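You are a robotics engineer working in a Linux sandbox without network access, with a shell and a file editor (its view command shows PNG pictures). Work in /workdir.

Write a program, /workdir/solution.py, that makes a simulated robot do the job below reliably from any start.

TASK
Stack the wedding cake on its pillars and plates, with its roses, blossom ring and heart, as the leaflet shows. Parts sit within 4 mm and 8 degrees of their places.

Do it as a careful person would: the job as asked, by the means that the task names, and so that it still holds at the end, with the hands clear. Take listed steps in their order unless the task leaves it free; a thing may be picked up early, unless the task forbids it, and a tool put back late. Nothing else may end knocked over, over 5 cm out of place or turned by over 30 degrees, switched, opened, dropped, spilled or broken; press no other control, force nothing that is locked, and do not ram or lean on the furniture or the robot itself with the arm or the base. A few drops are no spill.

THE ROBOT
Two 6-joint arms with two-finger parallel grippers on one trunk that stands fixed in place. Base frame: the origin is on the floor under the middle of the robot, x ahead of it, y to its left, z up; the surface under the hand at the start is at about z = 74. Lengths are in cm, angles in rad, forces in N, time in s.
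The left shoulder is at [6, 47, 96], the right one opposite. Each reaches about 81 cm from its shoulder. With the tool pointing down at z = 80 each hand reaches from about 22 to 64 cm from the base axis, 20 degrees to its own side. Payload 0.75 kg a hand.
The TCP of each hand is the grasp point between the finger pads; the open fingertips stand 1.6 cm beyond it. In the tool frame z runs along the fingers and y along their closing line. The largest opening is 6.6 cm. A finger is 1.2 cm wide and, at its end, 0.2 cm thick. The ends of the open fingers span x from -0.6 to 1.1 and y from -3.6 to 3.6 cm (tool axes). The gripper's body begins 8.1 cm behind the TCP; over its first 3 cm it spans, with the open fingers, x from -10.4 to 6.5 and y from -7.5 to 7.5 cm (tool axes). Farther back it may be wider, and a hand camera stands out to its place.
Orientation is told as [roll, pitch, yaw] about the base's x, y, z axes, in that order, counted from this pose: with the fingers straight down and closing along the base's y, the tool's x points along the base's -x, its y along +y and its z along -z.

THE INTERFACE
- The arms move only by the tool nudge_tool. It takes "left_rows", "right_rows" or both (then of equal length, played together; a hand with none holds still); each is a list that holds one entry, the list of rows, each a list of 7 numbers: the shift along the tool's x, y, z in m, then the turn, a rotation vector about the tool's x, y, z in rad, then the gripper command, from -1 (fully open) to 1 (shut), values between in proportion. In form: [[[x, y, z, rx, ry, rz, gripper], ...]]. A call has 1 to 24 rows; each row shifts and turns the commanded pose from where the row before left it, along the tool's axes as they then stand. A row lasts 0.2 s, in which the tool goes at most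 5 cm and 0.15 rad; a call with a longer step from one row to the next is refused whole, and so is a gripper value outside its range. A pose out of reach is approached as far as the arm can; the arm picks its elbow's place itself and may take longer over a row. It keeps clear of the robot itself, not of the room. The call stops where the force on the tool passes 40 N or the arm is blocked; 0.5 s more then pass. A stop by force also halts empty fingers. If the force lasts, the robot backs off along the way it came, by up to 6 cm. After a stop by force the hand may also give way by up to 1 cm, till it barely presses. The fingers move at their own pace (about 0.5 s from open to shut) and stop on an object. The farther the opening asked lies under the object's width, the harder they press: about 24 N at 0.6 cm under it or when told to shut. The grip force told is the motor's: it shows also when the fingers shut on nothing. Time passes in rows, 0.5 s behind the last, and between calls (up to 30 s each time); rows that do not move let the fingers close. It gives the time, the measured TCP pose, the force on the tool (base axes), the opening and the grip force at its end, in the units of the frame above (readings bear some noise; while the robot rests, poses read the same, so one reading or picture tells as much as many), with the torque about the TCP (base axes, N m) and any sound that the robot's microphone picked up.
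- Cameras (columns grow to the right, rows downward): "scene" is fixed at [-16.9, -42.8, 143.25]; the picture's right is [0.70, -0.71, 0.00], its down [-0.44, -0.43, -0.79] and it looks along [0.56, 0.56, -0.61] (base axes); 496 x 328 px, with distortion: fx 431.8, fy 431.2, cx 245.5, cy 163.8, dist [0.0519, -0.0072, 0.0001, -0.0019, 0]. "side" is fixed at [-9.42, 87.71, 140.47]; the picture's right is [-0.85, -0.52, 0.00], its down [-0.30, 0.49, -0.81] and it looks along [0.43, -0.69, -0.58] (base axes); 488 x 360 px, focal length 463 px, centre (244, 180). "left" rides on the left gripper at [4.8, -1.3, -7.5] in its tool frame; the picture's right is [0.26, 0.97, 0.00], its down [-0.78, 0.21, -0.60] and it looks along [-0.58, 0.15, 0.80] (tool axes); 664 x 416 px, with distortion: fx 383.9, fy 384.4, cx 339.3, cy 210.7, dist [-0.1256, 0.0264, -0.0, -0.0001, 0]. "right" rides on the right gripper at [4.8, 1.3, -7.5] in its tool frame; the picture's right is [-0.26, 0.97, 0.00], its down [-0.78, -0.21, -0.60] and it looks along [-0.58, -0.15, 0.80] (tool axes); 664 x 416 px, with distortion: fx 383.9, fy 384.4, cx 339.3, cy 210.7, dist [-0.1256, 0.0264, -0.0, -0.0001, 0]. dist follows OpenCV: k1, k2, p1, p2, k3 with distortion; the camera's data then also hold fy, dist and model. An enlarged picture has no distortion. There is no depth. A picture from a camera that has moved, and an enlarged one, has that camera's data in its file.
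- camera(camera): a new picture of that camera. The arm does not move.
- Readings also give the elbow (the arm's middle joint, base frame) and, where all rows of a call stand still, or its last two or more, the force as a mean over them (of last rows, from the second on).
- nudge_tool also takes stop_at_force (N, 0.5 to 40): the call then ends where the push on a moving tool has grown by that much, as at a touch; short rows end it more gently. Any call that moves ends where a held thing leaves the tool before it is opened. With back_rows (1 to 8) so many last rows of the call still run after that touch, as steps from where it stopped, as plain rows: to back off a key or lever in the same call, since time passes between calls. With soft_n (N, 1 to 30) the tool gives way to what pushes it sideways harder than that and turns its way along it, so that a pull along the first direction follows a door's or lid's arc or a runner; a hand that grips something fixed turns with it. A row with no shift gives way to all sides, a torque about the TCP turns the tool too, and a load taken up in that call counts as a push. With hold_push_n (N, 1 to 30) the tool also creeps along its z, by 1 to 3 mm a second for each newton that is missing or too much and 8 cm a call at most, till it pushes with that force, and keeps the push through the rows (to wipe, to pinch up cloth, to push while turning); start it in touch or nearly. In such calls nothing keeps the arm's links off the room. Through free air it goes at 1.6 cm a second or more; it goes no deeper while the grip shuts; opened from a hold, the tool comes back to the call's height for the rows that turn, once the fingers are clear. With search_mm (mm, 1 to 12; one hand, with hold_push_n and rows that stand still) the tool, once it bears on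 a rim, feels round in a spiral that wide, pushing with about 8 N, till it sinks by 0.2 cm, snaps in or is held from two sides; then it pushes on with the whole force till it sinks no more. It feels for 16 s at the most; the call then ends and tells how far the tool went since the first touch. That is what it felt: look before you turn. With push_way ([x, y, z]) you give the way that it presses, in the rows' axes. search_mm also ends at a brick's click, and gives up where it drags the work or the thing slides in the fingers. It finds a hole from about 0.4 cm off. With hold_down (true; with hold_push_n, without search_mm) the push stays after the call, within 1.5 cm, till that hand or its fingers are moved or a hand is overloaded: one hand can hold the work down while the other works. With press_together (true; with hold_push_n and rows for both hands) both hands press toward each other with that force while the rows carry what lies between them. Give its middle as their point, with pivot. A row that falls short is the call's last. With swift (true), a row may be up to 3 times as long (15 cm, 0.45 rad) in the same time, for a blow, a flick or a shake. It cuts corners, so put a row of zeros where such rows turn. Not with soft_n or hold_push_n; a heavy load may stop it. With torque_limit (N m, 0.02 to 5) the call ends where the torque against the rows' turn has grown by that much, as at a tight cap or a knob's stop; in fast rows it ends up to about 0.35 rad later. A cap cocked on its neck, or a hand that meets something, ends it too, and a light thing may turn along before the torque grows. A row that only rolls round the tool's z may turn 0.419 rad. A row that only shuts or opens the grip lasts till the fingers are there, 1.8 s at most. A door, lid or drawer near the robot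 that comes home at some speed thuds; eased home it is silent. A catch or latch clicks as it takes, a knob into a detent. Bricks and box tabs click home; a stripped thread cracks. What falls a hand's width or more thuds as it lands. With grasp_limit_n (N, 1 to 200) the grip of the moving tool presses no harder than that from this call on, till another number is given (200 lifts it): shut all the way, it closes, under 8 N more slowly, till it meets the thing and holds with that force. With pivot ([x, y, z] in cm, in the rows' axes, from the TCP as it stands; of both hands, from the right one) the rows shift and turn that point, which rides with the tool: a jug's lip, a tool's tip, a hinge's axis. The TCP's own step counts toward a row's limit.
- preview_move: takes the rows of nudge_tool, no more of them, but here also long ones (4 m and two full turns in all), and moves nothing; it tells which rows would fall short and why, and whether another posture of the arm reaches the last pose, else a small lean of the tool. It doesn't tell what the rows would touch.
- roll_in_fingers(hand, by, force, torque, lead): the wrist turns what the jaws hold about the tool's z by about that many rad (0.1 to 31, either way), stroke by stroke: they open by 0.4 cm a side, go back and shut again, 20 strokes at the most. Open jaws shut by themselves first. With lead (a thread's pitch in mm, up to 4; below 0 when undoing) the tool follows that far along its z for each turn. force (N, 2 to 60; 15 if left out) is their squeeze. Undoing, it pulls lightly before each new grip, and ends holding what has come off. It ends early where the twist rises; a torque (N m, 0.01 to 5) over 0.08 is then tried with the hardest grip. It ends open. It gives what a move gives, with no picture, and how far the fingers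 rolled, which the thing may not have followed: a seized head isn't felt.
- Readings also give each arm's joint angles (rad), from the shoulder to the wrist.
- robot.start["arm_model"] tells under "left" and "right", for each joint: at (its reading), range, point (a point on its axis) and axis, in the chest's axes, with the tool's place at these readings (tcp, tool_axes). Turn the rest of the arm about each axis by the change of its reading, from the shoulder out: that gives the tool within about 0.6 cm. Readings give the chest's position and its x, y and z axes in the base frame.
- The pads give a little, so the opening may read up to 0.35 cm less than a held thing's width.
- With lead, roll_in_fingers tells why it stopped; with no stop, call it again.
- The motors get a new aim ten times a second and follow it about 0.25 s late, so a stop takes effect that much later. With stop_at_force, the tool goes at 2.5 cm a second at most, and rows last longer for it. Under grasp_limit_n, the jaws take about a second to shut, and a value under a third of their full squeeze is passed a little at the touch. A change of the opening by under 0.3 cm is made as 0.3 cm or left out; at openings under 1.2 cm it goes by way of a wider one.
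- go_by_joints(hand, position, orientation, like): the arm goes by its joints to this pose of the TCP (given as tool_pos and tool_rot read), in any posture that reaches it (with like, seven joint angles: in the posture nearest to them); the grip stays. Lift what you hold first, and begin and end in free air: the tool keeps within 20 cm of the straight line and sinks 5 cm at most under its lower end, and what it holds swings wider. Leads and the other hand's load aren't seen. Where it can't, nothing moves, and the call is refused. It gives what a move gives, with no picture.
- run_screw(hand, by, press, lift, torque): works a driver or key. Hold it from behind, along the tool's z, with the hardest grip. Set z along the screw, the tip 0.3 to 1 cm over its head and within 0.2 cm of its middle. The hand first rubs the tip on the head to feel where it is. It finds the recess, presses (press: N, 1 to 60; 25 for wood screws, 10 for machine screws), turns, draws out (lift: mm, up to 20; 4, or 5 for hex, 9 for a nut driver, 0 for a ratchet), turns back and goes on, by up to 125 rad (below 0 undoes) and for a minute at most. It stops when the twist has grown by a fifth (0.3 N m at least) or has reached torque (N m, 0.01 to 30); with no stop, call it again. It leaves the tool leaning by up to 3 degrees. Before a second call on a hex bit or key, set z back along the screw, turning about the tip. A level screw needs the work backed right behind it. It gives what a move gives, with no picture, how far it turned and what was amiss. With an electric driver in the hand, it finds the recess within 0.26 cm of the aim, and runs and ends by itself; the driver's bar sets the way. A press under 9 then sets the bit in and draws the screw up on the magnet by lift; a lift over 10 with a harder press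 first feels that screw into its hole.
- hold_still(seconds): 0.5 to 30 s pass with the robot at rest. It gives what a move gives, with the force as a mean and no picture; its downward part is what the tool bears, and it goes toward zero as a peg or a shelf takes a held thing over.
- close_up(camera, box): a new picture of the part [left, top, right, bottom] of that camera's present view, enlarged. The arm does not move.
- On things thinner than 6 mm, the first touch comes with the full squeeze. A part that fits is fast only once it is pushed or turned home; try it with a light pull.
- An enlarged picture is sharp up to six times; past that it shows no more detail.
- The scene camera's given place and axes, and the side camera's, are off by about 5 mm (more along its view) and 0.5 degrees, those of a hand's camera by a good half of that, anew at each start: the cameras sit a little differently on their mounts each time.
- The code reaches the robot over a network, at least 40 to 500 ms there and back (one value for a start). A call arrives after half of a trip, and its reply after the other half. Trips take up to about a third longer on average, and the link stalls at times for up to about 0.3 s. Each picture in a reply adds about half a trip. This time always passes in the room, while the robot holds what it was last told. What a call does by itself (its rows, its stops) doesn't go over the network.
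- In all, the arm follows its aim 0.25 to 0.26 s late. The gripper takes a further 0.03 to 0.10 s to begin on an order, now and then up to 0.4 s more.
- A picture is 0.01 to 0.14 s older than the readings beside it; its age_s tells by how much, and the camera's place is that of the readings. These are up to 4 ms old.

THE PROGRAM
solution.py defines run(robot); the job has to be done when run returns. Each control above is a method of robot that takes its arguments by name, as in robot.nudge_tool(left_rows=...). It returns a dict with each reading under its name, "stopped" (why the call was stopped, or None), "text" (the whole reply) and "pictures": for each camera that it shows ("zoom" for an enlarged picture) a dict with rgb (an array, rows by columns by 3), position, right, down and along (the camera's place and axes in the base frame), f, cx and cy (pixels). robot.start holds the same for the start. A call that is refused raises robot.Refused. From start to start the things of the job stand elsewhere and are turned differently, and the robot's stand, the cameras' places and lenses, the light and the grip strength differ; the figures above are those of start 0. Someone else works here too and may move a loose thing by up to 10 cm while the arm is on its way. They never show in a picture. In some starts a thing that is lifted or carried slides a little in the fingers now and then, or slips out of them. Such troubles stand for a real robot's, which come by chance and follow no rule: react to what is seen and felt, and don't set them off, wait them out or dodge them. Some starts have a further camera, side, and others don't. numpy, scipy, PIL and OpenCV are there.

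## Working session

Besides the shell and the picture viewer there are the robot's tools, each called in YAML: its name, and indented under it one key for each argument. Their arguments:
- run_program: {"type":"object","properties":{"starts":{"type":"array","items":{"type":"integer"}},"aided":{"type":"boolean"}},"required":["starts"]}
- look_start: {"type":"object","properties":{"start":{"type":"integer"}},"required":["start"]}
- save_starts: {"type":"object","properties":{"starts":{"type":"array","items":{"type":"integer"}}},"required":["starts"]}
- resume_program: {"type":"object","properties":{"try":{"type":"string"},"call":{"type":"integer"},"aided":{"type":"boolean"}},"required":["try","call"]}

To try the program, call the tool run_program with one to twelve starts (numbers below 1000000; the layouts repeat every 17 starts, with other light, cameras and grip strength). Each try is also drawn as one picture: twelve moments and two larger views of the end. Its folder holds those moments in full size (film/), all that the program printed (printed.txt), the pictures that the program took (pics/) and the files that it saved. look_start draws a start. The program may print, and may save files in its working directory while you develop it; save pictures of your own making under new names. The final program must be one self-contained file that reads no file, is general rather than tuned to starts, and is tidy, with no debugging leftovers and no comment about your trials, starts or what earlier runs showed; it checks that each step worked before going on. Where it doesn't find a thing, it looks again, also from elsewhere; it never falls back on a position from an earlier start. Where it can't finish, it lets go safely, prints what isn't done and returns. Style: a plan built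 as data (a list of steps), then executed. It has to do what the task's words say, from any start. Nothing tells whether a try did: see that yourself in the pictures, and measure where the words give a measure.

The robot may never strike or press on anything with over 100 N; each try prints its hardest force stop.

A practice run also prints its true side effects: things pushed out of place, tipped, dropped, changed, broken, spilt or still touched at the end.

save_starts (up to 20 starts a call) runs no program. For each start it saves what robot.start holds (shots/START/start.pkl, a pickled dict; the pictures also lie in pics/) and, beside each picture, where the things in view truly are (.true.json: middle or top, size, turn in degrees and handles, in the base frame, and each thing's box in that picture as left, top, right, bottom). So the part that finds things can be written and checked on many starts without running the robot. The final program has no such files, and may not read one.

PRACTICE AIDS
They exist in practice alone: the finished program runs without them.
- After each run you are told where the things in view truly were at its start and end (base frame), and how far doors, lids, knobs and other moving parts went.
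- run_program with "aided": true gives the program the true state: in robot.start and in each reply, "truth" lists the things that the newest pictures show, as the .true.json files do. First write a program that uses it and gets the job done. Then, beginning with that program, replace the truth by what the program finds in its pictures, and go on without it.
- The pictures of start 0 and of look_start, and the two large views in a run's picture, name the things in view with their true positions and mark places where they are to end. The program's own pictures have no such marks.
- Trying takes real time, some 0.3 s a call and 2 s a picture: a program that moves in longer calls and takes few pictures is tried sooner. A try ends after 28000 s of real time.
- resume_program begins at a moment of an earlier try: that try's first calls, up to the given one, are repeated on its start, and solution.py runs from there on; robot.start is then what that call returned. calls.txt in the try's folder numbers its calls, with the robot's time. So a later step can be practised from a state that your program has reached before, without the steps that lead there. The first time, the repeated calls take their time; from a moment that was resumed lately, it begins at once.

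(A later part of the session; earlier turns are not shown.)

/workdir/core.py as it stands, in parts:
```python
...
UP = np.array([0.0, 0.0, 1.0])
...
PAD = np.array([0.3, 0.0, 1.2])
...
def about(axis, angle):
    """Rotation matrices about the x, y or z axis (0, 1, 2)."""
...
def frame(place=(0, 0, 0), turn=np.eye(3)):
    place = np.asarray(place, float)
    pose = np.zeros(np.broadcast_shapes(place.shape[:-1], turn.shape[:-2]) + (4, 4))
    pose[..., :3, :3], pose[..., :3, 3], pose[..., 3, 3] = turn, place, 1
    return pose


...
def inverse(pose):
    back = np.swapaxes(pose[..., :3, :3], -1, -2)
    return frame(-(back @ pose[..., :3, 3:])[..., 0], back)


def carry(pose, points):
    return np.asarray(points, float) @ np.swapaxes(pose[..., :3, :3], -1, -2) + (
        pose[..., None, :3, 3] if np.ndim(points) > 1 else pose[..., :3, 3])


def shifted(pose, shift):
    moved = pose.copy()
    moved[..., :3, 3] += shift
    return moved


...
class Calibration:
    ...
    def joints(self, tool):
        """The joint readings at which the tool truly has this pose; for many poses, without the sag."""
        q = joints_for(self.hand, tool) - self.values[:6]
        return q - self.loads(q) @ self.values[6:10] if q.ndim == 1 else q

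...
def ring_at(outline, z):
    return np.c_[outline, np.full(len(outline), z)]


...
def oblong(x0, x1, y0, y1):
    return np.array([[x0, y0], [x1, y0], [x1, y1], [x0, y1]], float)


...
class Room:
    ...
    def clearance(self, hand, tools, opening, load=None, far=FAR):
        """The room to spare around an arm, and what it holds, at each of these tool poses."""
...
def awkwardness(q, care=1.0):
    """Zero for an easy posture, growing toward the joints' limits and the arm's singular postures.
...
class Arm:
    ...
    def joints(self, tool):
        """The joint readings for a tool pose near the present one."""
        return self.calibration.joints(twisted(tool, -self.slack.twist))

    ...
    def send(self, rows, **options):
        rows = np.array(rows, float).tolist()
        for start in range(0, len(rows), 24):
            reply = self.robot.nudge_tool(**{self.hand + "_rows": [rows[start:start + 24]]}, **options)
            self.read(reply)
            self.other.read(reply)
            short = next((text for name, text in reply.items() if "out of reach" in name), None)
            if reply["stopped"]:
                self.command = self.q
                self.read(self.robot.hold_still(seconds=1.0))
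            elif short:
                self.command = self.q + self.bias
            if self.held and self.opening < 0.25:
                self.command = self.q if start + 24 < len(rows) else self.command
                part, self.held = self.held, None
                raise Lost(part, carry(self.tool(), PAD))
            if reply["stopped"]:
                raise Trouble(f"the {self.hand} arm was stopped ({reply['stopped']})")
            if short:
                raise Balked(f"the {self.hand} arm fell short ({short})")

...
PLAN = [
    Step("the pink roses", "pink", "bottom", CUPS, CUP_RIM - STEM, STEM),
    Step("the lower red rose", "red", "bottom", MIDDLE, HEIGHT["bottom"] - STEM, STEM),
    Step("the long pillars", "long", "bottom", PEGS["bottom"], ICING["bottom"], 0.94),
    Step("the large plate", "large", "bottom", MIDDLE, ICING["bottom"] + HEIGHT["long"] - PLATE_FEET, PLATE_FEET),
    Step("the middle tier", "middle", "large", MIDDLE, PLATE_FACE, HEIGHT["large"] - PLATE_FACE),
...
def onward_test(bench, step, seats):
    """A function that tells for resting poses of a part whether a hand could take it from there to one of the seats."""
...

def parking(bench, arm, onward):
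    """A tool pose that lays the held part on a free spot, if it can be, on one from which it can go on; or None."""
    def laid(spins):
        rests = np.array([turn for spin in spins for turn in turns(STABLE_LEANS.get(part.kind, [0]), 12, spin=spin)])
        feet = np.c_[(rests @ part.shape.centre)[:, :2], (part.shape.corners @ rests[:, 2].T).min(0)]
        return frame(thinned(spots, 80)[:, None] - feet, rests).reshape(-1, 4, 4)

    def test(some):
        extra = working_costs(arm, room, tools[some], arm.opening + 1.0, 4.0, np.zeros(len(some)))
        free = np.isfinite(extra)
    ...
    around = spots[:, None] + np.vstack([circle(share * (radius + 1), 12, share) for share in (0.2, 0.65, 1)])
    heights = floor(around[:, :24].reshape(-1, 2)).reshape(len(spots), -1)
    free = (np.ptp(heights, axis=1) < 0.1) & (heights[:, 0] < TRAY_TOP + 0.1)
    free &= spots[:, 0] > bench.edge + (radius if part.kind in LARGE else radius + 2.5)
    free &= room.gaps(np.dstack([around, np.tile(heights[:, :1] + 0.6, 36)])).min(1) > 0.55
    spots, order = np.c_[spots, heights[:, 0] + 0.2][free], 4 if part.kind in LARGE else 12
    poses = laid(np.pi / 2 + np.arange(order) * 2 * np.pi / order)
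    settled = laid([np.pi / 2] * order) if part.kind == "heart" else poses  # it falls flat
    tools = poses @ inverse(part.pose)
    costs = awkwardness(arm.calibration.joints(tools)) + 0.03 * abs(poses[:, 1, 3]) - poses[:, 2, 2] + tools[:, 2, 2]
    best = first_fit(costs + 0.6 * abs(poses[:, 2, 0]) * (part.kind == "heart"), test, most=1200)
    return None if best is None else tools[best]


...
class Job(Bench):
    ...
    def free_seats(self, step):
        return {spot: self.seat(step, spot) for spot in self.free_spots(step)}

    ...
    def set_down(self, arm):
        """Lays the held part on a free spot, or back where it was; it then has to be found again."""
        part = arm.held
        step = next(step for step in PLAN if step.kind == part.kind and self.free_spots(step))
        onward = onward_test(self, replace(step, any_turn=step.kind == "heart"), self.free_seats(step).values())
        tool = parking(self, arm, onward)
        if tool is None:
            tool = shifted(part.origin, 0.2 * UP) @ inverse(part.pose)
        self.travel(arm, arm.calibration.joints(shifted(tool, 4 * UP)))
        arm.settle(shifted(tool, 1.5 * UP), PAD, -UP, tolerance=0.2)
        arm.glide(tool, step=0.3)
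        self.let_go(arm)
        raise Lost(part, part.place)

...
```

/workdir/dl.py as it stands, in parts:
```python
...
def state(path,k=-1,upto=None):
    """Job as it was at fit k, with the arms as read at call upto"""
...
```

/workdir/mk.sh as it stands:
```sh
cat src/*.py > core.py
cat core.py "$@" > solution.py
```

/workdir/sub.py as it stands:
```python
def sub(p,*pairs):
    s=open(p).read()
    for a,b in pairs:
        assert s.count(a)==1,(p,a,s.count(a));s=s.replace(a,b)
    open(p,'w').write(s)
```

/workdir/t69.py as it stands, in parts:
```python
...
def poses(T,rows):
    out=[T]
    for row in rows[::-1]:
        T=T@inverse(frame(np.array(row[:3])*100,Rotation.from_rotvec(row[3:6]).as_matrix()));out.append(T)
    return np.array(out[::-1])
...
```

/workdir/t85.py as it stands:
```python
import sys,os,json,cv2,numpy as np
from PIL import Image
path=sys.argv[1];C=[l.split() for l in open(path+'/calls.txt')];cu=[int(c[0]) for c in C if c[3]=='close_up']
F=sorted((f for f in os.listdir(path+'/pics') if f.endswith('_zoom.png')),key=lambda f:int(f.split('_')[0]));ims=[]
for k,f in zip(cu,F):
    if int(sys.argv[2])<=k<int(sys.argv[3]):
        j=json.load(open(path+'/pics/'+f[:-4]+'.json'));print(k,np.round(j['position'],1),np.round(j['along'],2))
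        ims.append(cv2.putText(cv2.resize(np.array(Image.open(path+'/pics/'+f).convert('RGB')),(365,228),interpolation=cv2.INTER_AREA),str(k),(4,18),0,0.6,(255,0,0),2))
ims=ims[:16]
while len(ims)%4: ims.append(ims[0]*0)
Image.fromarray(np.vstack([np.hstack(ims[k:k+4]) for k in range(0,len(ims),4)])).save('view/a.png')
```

View /workdir/view/a.png

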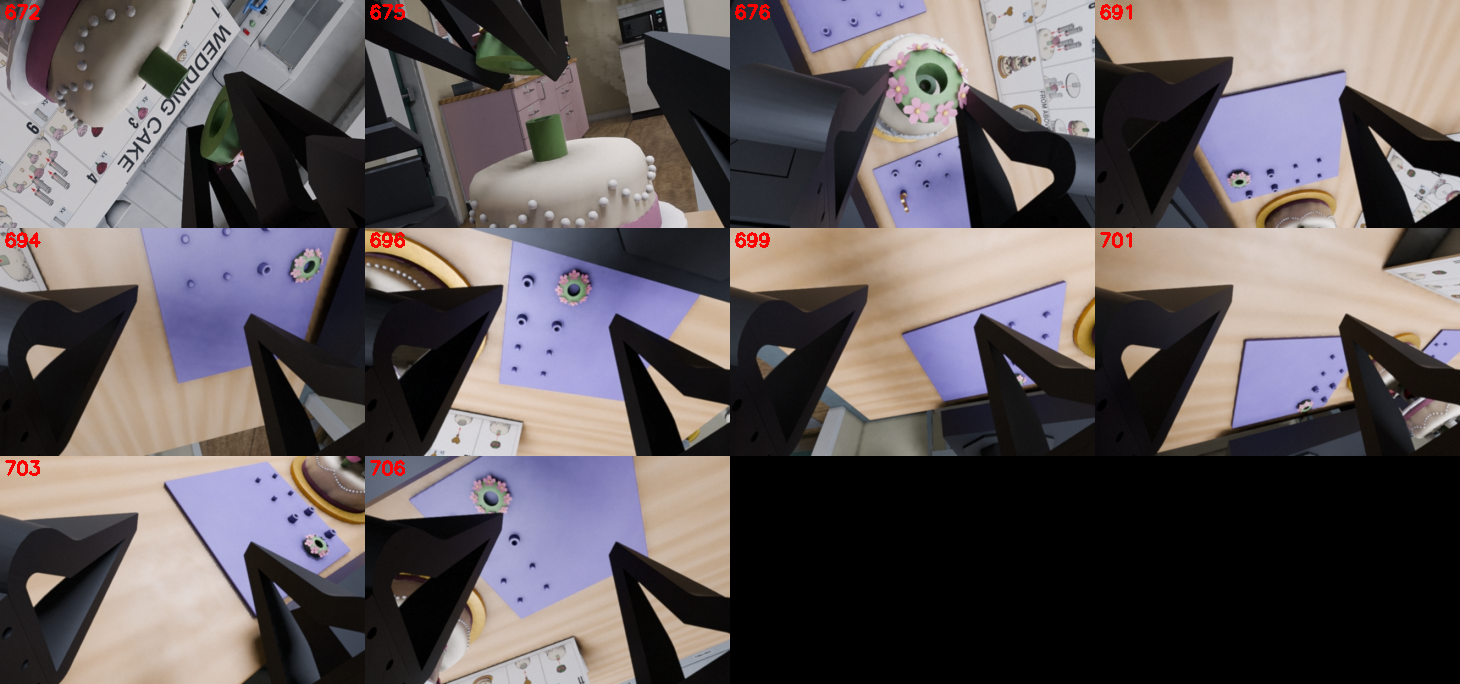

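```bash
cd /workdir; sed -n 640,673p runs/029_start1032/calls.txt | cut -d' ' -f1,2,4 | sed 's/nudge_tool/n/;s/close_up/C/' | tr '\n' ';'; python t85.py runs/029_start1032 640 673; for s in 027_start63 027_start80 028_start97; do grep -A12 "PICK ring" runs/$s/notes.txt | grep "PICK\|shut\|regain\|settle\|glide" | head -7 | cut -c1-120; done
```

```text
640 1467.2 n;641 1469.9 n;642 1472.4 n;643 1478.8 n;644 1480.1 n;645 1485.9 n;646 1487.6 n;647 1493.4 n;648 1499.1 n;649 1500.0 n;650 1500.3 C;651 1507.5 n;652 1513.1 n;653 1518.6 n;654 1521.8 n;655 1522.0 C;656 1522.4 C;657 1525.6 n;658 1528.0 n;659 1530.4 n;660 1530.6 C;661 1531.0 C;662 1533.6 n;663 1533.9 C;664 1534.3 C;665 1537.2 n;666 1537.5 C;667 1537.8 C;668 1541.4 n;669 1545.0 n;670 1550.8 n;671 1555.4 n;672 1555.6 C;673 1561.5 n;650 [ 17.4  10.5 104.3] [ 0.73  0.65 -0.22]
655 [ 33.5   2.  104.3] [-0.18  0.96 -0.21]
656 [ 31.6  22.  114.3] [ 0.2  -0.31 -0.93]
660 [ 33.6   1.9 104.2] [-0.18  0.96 -0.21]
661 [ 31.4  21.  113.6] [ 0.22 -0.26 -0.94]
663 [ 33.6   1.9 104.1] [-0.18  0.96 -0.21]
664 [ 31.4  21.2 112.4] [ 0.22 -0.26 -0.94]
666 [ 33.6   1.9 104.1] [-0.18  0.96 -0.21]
667 [ 31.4  21.3 111.2] [ 0.23 -0.27 -0.93]
672 [  9.5  13.9 104.5] [ 0.99 -0.12  0.05]
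726 PICK ring left [21.67 41.74 74.82] lean 3 tilt 15 up spot 0 gap 1.6
730      glide [-2.24  1.63 -6.63  0.5   1.25 -0.07]
733      settle 4 [ 0.14 -0.5   1.24]
734      glide [-1.15  0.2  -1.91  0.2   0.43  0.15]
735   shut 3.85
736      glide [ 1.75 -0.06  1.37  0.22 -0.23 -0.03]
744   regain 0.66 slid [-0.    0.16  0.47] [0.61 2.63 3.08]
687 PICK ring left [21.69 41.7  74.84] lean 2 tilt 15 up spot 0 gap 1.6
691      glide [-0.34  3.41 -1.97  0.16  0.53  0.14]
693      settle 3 [ 0.57 -0.33  0.66]
694      glide [-0.19  0.19 -1.02 -0.2   0.13  0.1 ]
695   shut 3.86
696      glide [ 2.01 -0.28  1.31  0.15 -0.35  0.06]
708   regain 0.70 slid [-0.86  0.08  1.87] [ 1.81 -1.01  1.66]
642 PICK ring left [21.93 41.59 74.78] lean 1 tilt 15 up spot 0 gap 1.6
646      glide [-1.82  1.31 -2.36  0.51  0.23 -0.39]
648      settle 3 [ 0.61 -0.36  0.86]
649      glide [-0.22  0.17 -0.08  0.12  0.04  0.19]
650   shut 3.86
651      glide [ 2.57 -0.79  2.06 -0.05 -0.57  0.05]
660   regain 0.73 slid [-0.57  0.1   1.24] [0.78 1.26 2.02]
```

View /workdir/view/a.png

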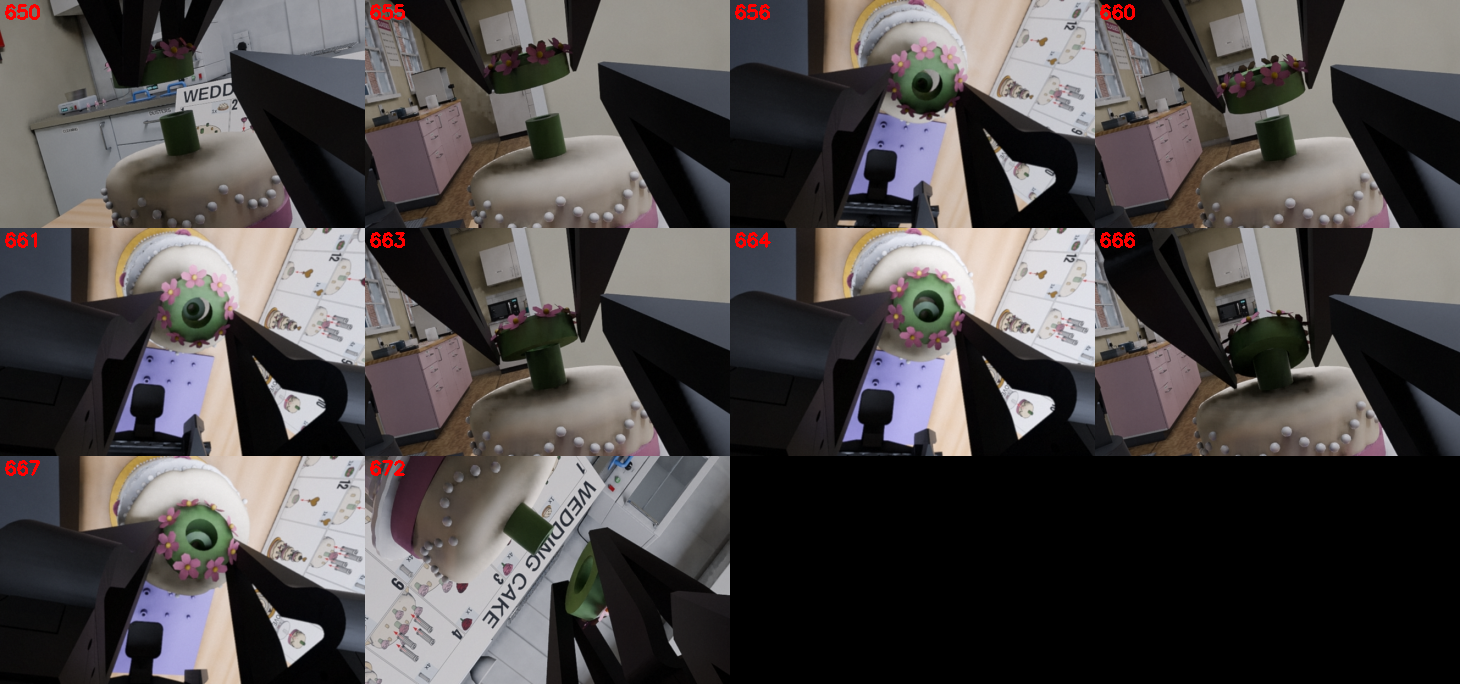

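```bash
cd /workdir; cat > t86.py <<'EOF'
from dl import *
import core
J=state('runs/027_start80',131,716);arm=J.arms['left'];part=arm.held;p0=part.pose;step=PLAN[-2]
print(part.kind,part.place,arm.opening)
for up,sw in ((0,0),(0.5,0),(1.0,0),(0.6,0.9),(1.0,0.9)):
    part.pose=shifted(frame(PAD,about(1,sw))@frame(-PAD)@p0,[0,0,-up]);t=time.time()
    tool=parking(J,arm,onward_test(J,step,J.free_seats(step).values()))
    back=shifted(part.origin,0.2*UP)@inverse(part.pose)
    if hasattr(core,'tips_clear'): back=tips_clear(arm,back)
    room=J.room(arm,alone=True)
    print(up,sw,'park',None if tool is None else ((tool@part.pose)[:3,3],room.clearance('left',tool[None],arm.opening+1)),'back',(back@part.pose)[:3,3],room.clearance('left',back[None],arm.opening),'%.1fs'%(time.time()-t))
EOF
python t86.py; cat > /tmp/e.py <<'EOF'
from sub import sub
sub('src/i_grasp.py',
('''def parking(bench, arm, onward):
''','''def tips_clear(arm, tools):
    """These tool poses, raised by as much as the fingertips stand out below the held part."""
    half = arm.opening / 2 + 0.7
    bodies = carry(arm.held.pose, arm.held.shape.skin), ring_at(oblong(-0.2, 0.8, -half, half), 1.6)
    underside, tips = ((tools[..., 2, :3] @ points.T).min(-1) for points in bodies)
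    return shifted(tools, (underside - tips).clip(0)[..., None] * UP)


def parking(bench, arm, onward):
'''),
('''    tools = poses @ inverse(part.pose)
    costs = awkwardness(arm.calibration.joints(tools)) + 0.03 * abs(poses[:, 1, 3]) - poses[:, 2, 2] + tools[:, 2, 2]
''','''    tools = tips_clear(arm, poses @ inverse(part.pose))
    costs = awkwardness(arm.calibration.joints(tools)) + 0.03 * abs(poses[:, 1, 3]) - poses[:, 2, 2] + tools[:, 2, 2]
    costs += 3 * (tools @ part.pose - poses)[:, 2, 3]
'''))
sub('src/j_job.py',('''            tool = shifted(part.origin, 0.2 * UP) @ inverse(part.pose)
''','''            tool = tips_clear(arm, shifted(part.origin, 0.2 * UP) @ inverse(part.pose))
'''))
EOF
PYTHONPATH=$PYTHONPATH:. python /tmp/e.py; sh mk.sh; echo; python t86.py
```

```text
ring [-0.27  0.02  1.51] 3.73
0 0 park (array([37.69, 45.81, 75.  ]), array([0.14])) back [21.75 41.64 75.02] [-0.2] 0.8s
0.5 0 park None back [21.75 41.64 75.02] [-0.55] 0.4s
1.0 0 park None back [21.75 41.64 75.02] [-0.89] 0.4s
0.6 0.9 park None back [21.75 41.64 75.02] [-2.1] 0.3s
1.0 0.9 park None back [21.75 41.64 75.02] [-2.06] 0.3s

ring [-0.27  0.02  1.51] 3.73
0 0 park (array([37.69, 45.81, 75.06]), array([0.2])) back [21.75 41.64 75.04] [-0.18] 0.5s
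0.5 0 park None back [21.75 41.64 75.38] [-0.18] 0.4s
1.0 0 park (array([37.69, 45.81, 75.73]), array([0.2])) back [21.75 41.64 75.73] [-0.18] 0.6s
0.6 0.9 park (array([25.69, -6.19, 75.45]), array([0.2])) back [21.75 41.64 75.44] [-2.1] 12.3s
1.0 0.9 park (array([25.69, -6.19, 75.85]), array([0.2])) back [21.75 41.64 75.84] [-2.06] 11.3s
```

```bash
cd /workdir && ls && wc -l src/*.py solution.py && cat t86.py
```

```text
G.pkl
base.py
c1.py
c2.py
c3.py
cal7.pkl
core.py
dev_exp.py
dev_inj.py
dev_job.py
dev_prev.py
dev_rec.py
dev_rose.py
dev_survey.py
dl.py
dv.py
exp7.py
f1.py
g1.py
g2.py
g3.py
g4.py
geo.py
gfit.py
held.pkl
kin.py
mk.sh
mont.py
pics
plot.py
runs
shots
solution.py
src
start0
sub.py
surv.py
survey_run.py
t1.py
t10.py
t11.py
t12.py
t13.py
t14.py
t15.py
t16.py
t17.py
t18.py
t19.py
t2.py
t20.py
t21.py
t22.py
t23.py
t24.py
t25.py
t26.py
t27.py
t28.py
t29.py
t3.py
t30.py
t31.py
t32.py
t33.py
t34.py
t35.py
t36.py
t37.py
t38.py
t39.py
t4.py
t40.py
t41.py
t42.py
t43.py
t44.py
t45.py
t46.py
t47.py
t48.py
t49.py
t5.py
t50.py
t51.py
t52.py
t53.py
t54.py
t55.py
t56.py
t57.py
t58.py
t59.py
t6.py
t60.py
t61.py
t62.py
t63.py
t64.py
t65.py
t66.py
t67.py
t68.py
t69.py
t7.py
t70.py
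t71.py
t72.py
t73.py
t74.py
t75.py
t76.py
t77.py
t78.py
t79.py
t8.py
t80.py
t81.py
t82.py
t83.py
t84.py
t85.py
t86.py
t9.py
view
   219 src/a_frames.py
   121 src/b_solids.py
   130 src/c_shapes.py
   347 src/d_vision.py
   223 src/e_room.py
   149 src/f_arm.py
   303 src/g_find.py
   351 src/h_bench.py
   213 src/i_grasp.py
   354 src/j_job.py
    10 src/k_run.py
  2420 solution.py
  4840 total
from dl import *
import core
J=state('runs/027_start80',131,716);arm=J.arms['left'];part=arm.held;p0=part.pose;step=PLAN[-2]
print(part.kind,part.place,arm.opening)
for up,sw in ((0,0),(0.5,0),(1.0,0),(0.6,0.9),(1.0,0.9)):
    part.pose=shifted(frame(PAD,about(1,sw))@frame(-PAD)@p0,[0,0,-up]);t=time.time()
    tool=parking(J,arm,onward_test(J,step,J.free_seats(step).values()))
    back=shifted(part.origin,0.2*UP)@inverse(part.pose)
    if hasattr(core,'tips_clear'): back=tips_clear(arm,back)
    room=J.room(arm,alone=True)
    print(up,sw,'park',None if tool is None else ((tool@part.pose)[:3,3],room.clearance('left',tool[None],arm.opening+1)),'back',(back@part.pose)[:3,3],room.clearance('left',back[None],arm.opening),'%.1fs'%(time.time()-t))
```

```bash
cd /workdir && cat src/i_grasp.py
```

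```text
# ---------------------------------------------------------------- the plan, and the choice of arm and grasp

AROUND = 24
SYMMETRY = {"large": 4, "small": 4, "middle": 4, "top": 4, "heart": 2}


@dataclass(eq=False)
class Step:
    """Parts of one kind go to these spots of their support, at this height, and sink in by this depth."""
    name: str
    kind: str
    support: str
    spots: np.ndarray
    height: float
    depth: float
    any_turn: bool = False

    @property
    def order(self):
        """In how many turns about its axis a part may sit."""
        return AROUND if self.any_turn else SYMMETRY.get(self.kind, AROUND)


MIDDLE = np.zeros((1, 2))
PLAN = [
    Step("the pink roses", "pink", "bottom", CUPS, CUP_RIM - STEM, STEM),
    Step("the lower red rose", "red", "bottom", MIDDLE, HEIGHT["bottom"] - STEM, STEM),
    Step("the long pillars", "long", "bottom", PEGS["bottom"], ICING["bottom"], 0.94),
    Step("the large plate", "large", "bottom", MIDDLE, ICING["bottom"] + HEIGHT["long"] - PLATE_FEET, PLATE_FEET),
    Step("the middle tier", "middle", "large", MIDDLE, PLATE_FACE, HEIGHT["large"] - PLATE_FACE),
    Step("the upper red rose", "red", "middle", MIDDLE, HEIGHT["middle"] - STEM, STEM),
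    Step("the short pillars", "short", "middle", PEGS["middle"], ICING["middle"], 0.94),
    Step("the small plate", "small", "middle", MIDDLE, ICING["middle"] + HEIGHT["short"] - PLATE_FEET, PLATE_FEET),
    Step("the top tier", "top", "small", MIDDLE, PLATE_FACE, HEIGHT["small"] - PLATE_FACE),
    Step("the blossom ring", "ring", "top", MIDDLE, ICING["top"], HEIGHT["top"] - ICING["top"]),
    Step("the heart", "heart", "top", MIDDLE, HEIGHT["top"] - STEM, STEM),
]

HOLDS = {  # the pads' height on the part, its width there, the first and every how many directions serve, a cost
    "pink": [(2.3, 2.65, 0, 1, 0)], "red": [(2.6, 3.1, 0, 1, 0)],
    "long": [(5.0, 1.8, 0, 1, 0), (3.8, 1.8, 0, 1, 0.3)], "short": [(3.4, 1.8, 0, 1, 0), (2.6, 1.8, 0, 1, 0.3)],
    "large": [(2.2, 1.42, 0, 6, 0)], "small": [(2.2, 1.42, 0, 6, 0)],
    "middle": [(HEIGHT["middle"] - 0.85, 1.58, 0, 1, 0)], "top": [(HEIGHT["top"] - 0.85, 1.58, 0, 1, 0)],
    "ring": [(0.72, 3.76, 0, 1, 0)], "heart": [(3.3, 0.58, 0, 12, 0), (4.0, 3.95, 6, 12, 0.6), (1.35, 1.34, 0, 1, 2)]}
TILTS = np.radians([0, 15, 30, 42, 54, 66, 78, 90, 120, 150])
STABLE_LEANS = {"pink": [56, 110], "red": [56, 110], "heart": [95], "long": [0, 90], "short": [0, 90]}
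STAND_OFF, HOVER = 4.0, 1.5


@dataclass
class Handling:
    """Which arm takes a part, at which tool pose in the part's frame, and to which spot."""
    arm: Arm
    part: Thing
    grasp: np.ndarray
    width: float
    gap: float
    spot: int
    aim: np.ndarray  # the tool pose that is being worked toward


def grasps(kind):
    """Tool poses in a part's frame, their costs and whether the part's sides suit, by hold, tilt, roll and direction."""
    hold, tilt, roll, direction = np.meshgrid(range(len(HOLDS[kind])), TILTS, (0, np.pi), range(AROUND), indexing="ij")
    height, _, first, every, cost = np.moveaxis(np.array(HOLDS[kind])[hold], -1, 0)
    turn = tool_turn(direction * 2 * np.pi / AROUND, tilt, roll)
    cost = np.where((tilt > 0) | (roll == 0), cost + 0.7 * (tilt - 0.55) ** 2 + 0.2 * roll, np.inf)
    return frame(height[..., None] * UP - turn @ PAD, turn), cost, direction % every == first


def working_costs(arm, room, tools, opening, rise, costs, care=1.0):
    """Adds what it costs an arm to come to these tool poses along its fingers and to rise from them."""
    stages = [tools, tools @ frame([0, 0, -STAND_OFF]), shifted(tools, rise * UP), tools @ frame([0, 0, -1.5])]
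    costs = costs + np.mean([awkwardness(arm.calibration.joints(stage), care) for stage in stages], 0)
    for tool in arm.shunned:
        costs += np.exp(-(((tools - tool) * [1.3, 1.3, 1.3, 0.25]) ** 2).sum((-1, -2)))
    for stage in stages:
        free = np.isfinite(costs)
        if free.any():
            spare = room.clearance(arm.hand, stage[free], opening)
            costs[free] += np.where(spare > 0.04, 1.5 * ramp(spare, 0.7, 0) ** 2, np.inf)
    return costs


def hold_costs(arm, room, kind, pose, gap, rise, any_turn=False, care=1.0):
    """What each grasp costs at a part's pose, with the jaws this much wider than the part."""
    tools, costs, suits = grasps(kind)
    costs = np.where(suits | any_turn, costs, np.inf)
    return np.array([working_costs(arm, room, pose @ tools[k], hold[1] + gap, rise, costs[k] / 2, care)
                     for k, hold in enumerate(HOLDS[kind])])


def seat_costs(arm, room, step, seat):
    """What each grasp costs at a seat, with the part turned in the best of the ways in which it may sit."""
    costs = hold_costs(arm, room, step.kind, seat, 0.9, step.depth + HOVER, step.any_turn)
    if step.kind == "heart":  # by its collar it can be moved, but not set in
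        costs[-1] = np.inf
    costs = costs.reshape(*costs.shape[:-1], step.order, -1).min(-2)
    if step.kind == "top":  # its square hole is not seen before it is lifted
        costs[:] = costs.max(-1, keepdims=True)
    return np.tile(costs, step.order)


def grazing(kind, pose, care=1.0):
    """The pose by which a part's grasps are tried; the fingertips may touch down beside a lying heart, or at need."""
    return shifted(pose, 0.6 * ((kind == "heart" and lean_of(pose) > 1.2) + 1 - care) * UP)


def same_poses(part):
    """The poses in which a part's model fills the same room, with a round part's y level."""
    if part.kind in SYMMETRY:
        poses = [part.pose]
    else:
        poses = [pointing(part.place, part.pose[:3, 2])]
    if part.kind in ("long", "short"):
        poses.append(pointing(carry(part.pose, HEIGHT[part.kind] * UP), -part.pose[:3, 2]))
    elif part.kind == "heart":
        poses.append(part.pose @ standing((0, 0, 0), np.pi))
    return [pose for pose in poses if pose[2, 2] > -0.6] or poses


def choose_handling(bench, step, parts, seats, care):
    """Pairs parts with seats (given by spot) so that all is easiest, and gives the pair to do first, or None.

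    Without seats it gives the easiest way to pick up one of the parts.
    """
    options = {}
    for arm in bench.arms.values():
        room, clear = bench.room(arm, alone=True), bench.room(arm, without=parts, alone=True)
        places = {spot: seat_costs(arm, clear, step, seat) for spot, seat in seats.items()} or {None: 0.0}
        spare_reach = 0.03 * np.linalg.norm(bench.cake.place - SHOULDER[arm.hand]) * (len(parts) > len(seats) > 0)
        for index, part in enumerate(parts):
            for pose, gap in itertools.product(same_poses(part), (1.6, 0.9)):
                picks = hold_costs(arm, room, step.kind, grazing(step.kind, pose, care), gap, 3.0, care=care)
                picks += 1.6 - gap - spare_reach
                for spot, place in places.items():
                    total = picks + place
                    best = np.unravel_index(total.argmin(), total.shape)
                    if total[best] < options.get((index, spot), [np.inf])[0]:
                        grasp, width = grasps(step.kind)[0][best], HOLDS[step.kind][best[0]][1]
                        handling = Handling(arm, part, grasp, width, gap, spot, pose @ grasp)
                        options[index, spot] = total[best], 2 * picks[best] - total[best], handling, pose
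    spots = list(seats) or [None]
    table = [[options.get((index, spot), [50])[0] for spot in spots] for index in range(len(parts))]
    pairs = [(index, spots[column]) for index, column in zip(*linear_sum_assignment(table))]
    feasible = [options[pair] for pair in pairs if pair in options]
    if not feasible:
        return None
    *_, handling, pose = min(feasible, key=lambda option: option[1])
    handling.part.pose = pose
    return handling


def onward_test(bench, step, seats):
    """A function that tells for resting poses of a part whether a hand could take it from there to one of the seats."""
    def test(poses):
        onward = np.zeros(len(poses), bool)
        for arm, room, holds, width in ways:
            tools = np.array([grazing(step.kind, pose) for pose in poses])[:, None] @ holds
            tried = (tools[..., 2, 2] < -0.5) & (abs(tools[..., 2, 1]) < 0.3) & ~onward[:, None]
            if tried.any():
                costs = working_costs(arm, room, tools[tried], width + 1.6, 3.0, np.zeros(tried.sum()))
                onward[tried.nonzero()[0][costs < 2.0]] = True
        return onward

    ways = []
    for arm in bench.arms.values():
        room, (tools, _, suits) = bench.room(arm, alone=True), grasps(step.kind)
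        usable = suits & np.isfinite([seat_costs(arm, room, step, seat) for seat in seats]).any(0)
        ways += [(arm, room, tools[k][usable[k]], hold[1]) for k, hold in enumerate(HOLDS[step.kind])]
    return test


def tips_clear(arm, tools):
    """These tool poses, raised by as much as the fingertips stand out below the held part."""
    half = arm.opening / 2 + 0.7
    bodies = carry(arm.held.pose, arm.held.shape.skin), ring_at(oblong(-0.2, 0.8, -half, half), 1.6)
    underside, tips = ((tools[..., 2, :3] @ points.T).min(-1) for points in bodies)
    return shifted(tools, (underside - tips).clip(0)[..., None] * UP)


def parking(bench, arm, onward):
    """A tool pose that lays the held part on a free spot, if it can be, on one from which it can go on; or None."""
    def laid(spins):
        rests = np.array([turn for spin in spins for turn in turns(STABLE_LEANS.get(part.kind, [0]), 12, spin=spin)])
        feet = np.c_[(rests @ part.shape.centre)[:, :2], (part.shape.corners @ rests[:, 2].T).min(0)]
        return frame(thinned(spots, 80)[:, None] - feet, rests).reshape(-1, 4, 4)

    def test(some):
        extra = working_costs(arm, room, tools[some], arm.opening + 1.0, 4.0, np.zeros(len(some)))
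        free = np.isfinite(extra)
        if free.any():
            extra[free] += 3 * ~onward(settled[some][free])
        return extra

    part, room, floor = arm.held, bench.room(arm, alone=True), floor_under(bench.things)
    spots = bench.centre[:2] + np.mgrid[-22:14:2.0, -46:47:2.0].reshape(2, -1).T
    radius = np.linalg.norm(part.shape.corners[:, :2], axis=1).max() if part.kind in LARGE else part.shape.radius
    around = spots[:, None] + np.vstack([circle(share * (radius + 1), 12, share) for share in (0.2, 0.65, 1)])
    heights = floor(around[:, :24].reshape(-1, 2)).reshape(len(spots), -1)
    free = (np.ptp(heights, axis=1) < 0.1) & (heights[:, 0] < TRAY_TOP + 0.1)
    free &= spots[:, 0] > bench.edge + (radius if part.kind in LARGE else radius + 2.5)
    free &= room.gaps(np.dstack([around, np.tile(heights[:, :1] + 0.6, 36)])).min(1) > 0.55
    spots, order = np.c_[spots, heights[:, 0] + 0.2][free], 4 if part.kind in LARGE else 12
    poses = laid(np.pi / 2 + np.arange(order) * 2 * np.pi / order)
    settled = laid([np.pi / 2] * order) if part.kind == "heart" else poses  # it falls flat
    tools = tips_clear(arm, poses @ inverse(part.pose))
    costs = awkwardness(arm.calibration.joints(tools)) + 0.03 * abs(poses[:, 1, 3]) - poses[:, 2, 2] + tools[:, 2, 2]
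    costs += 3 * (tools @ part.pose - poses)[:, 2, 3]
    best = first_fit(costs + 0.6 * abs(poses[:, 2, 0]) * (part.kind == "heart"), test, most=1200)
    return None if best is None else tools[best]
```

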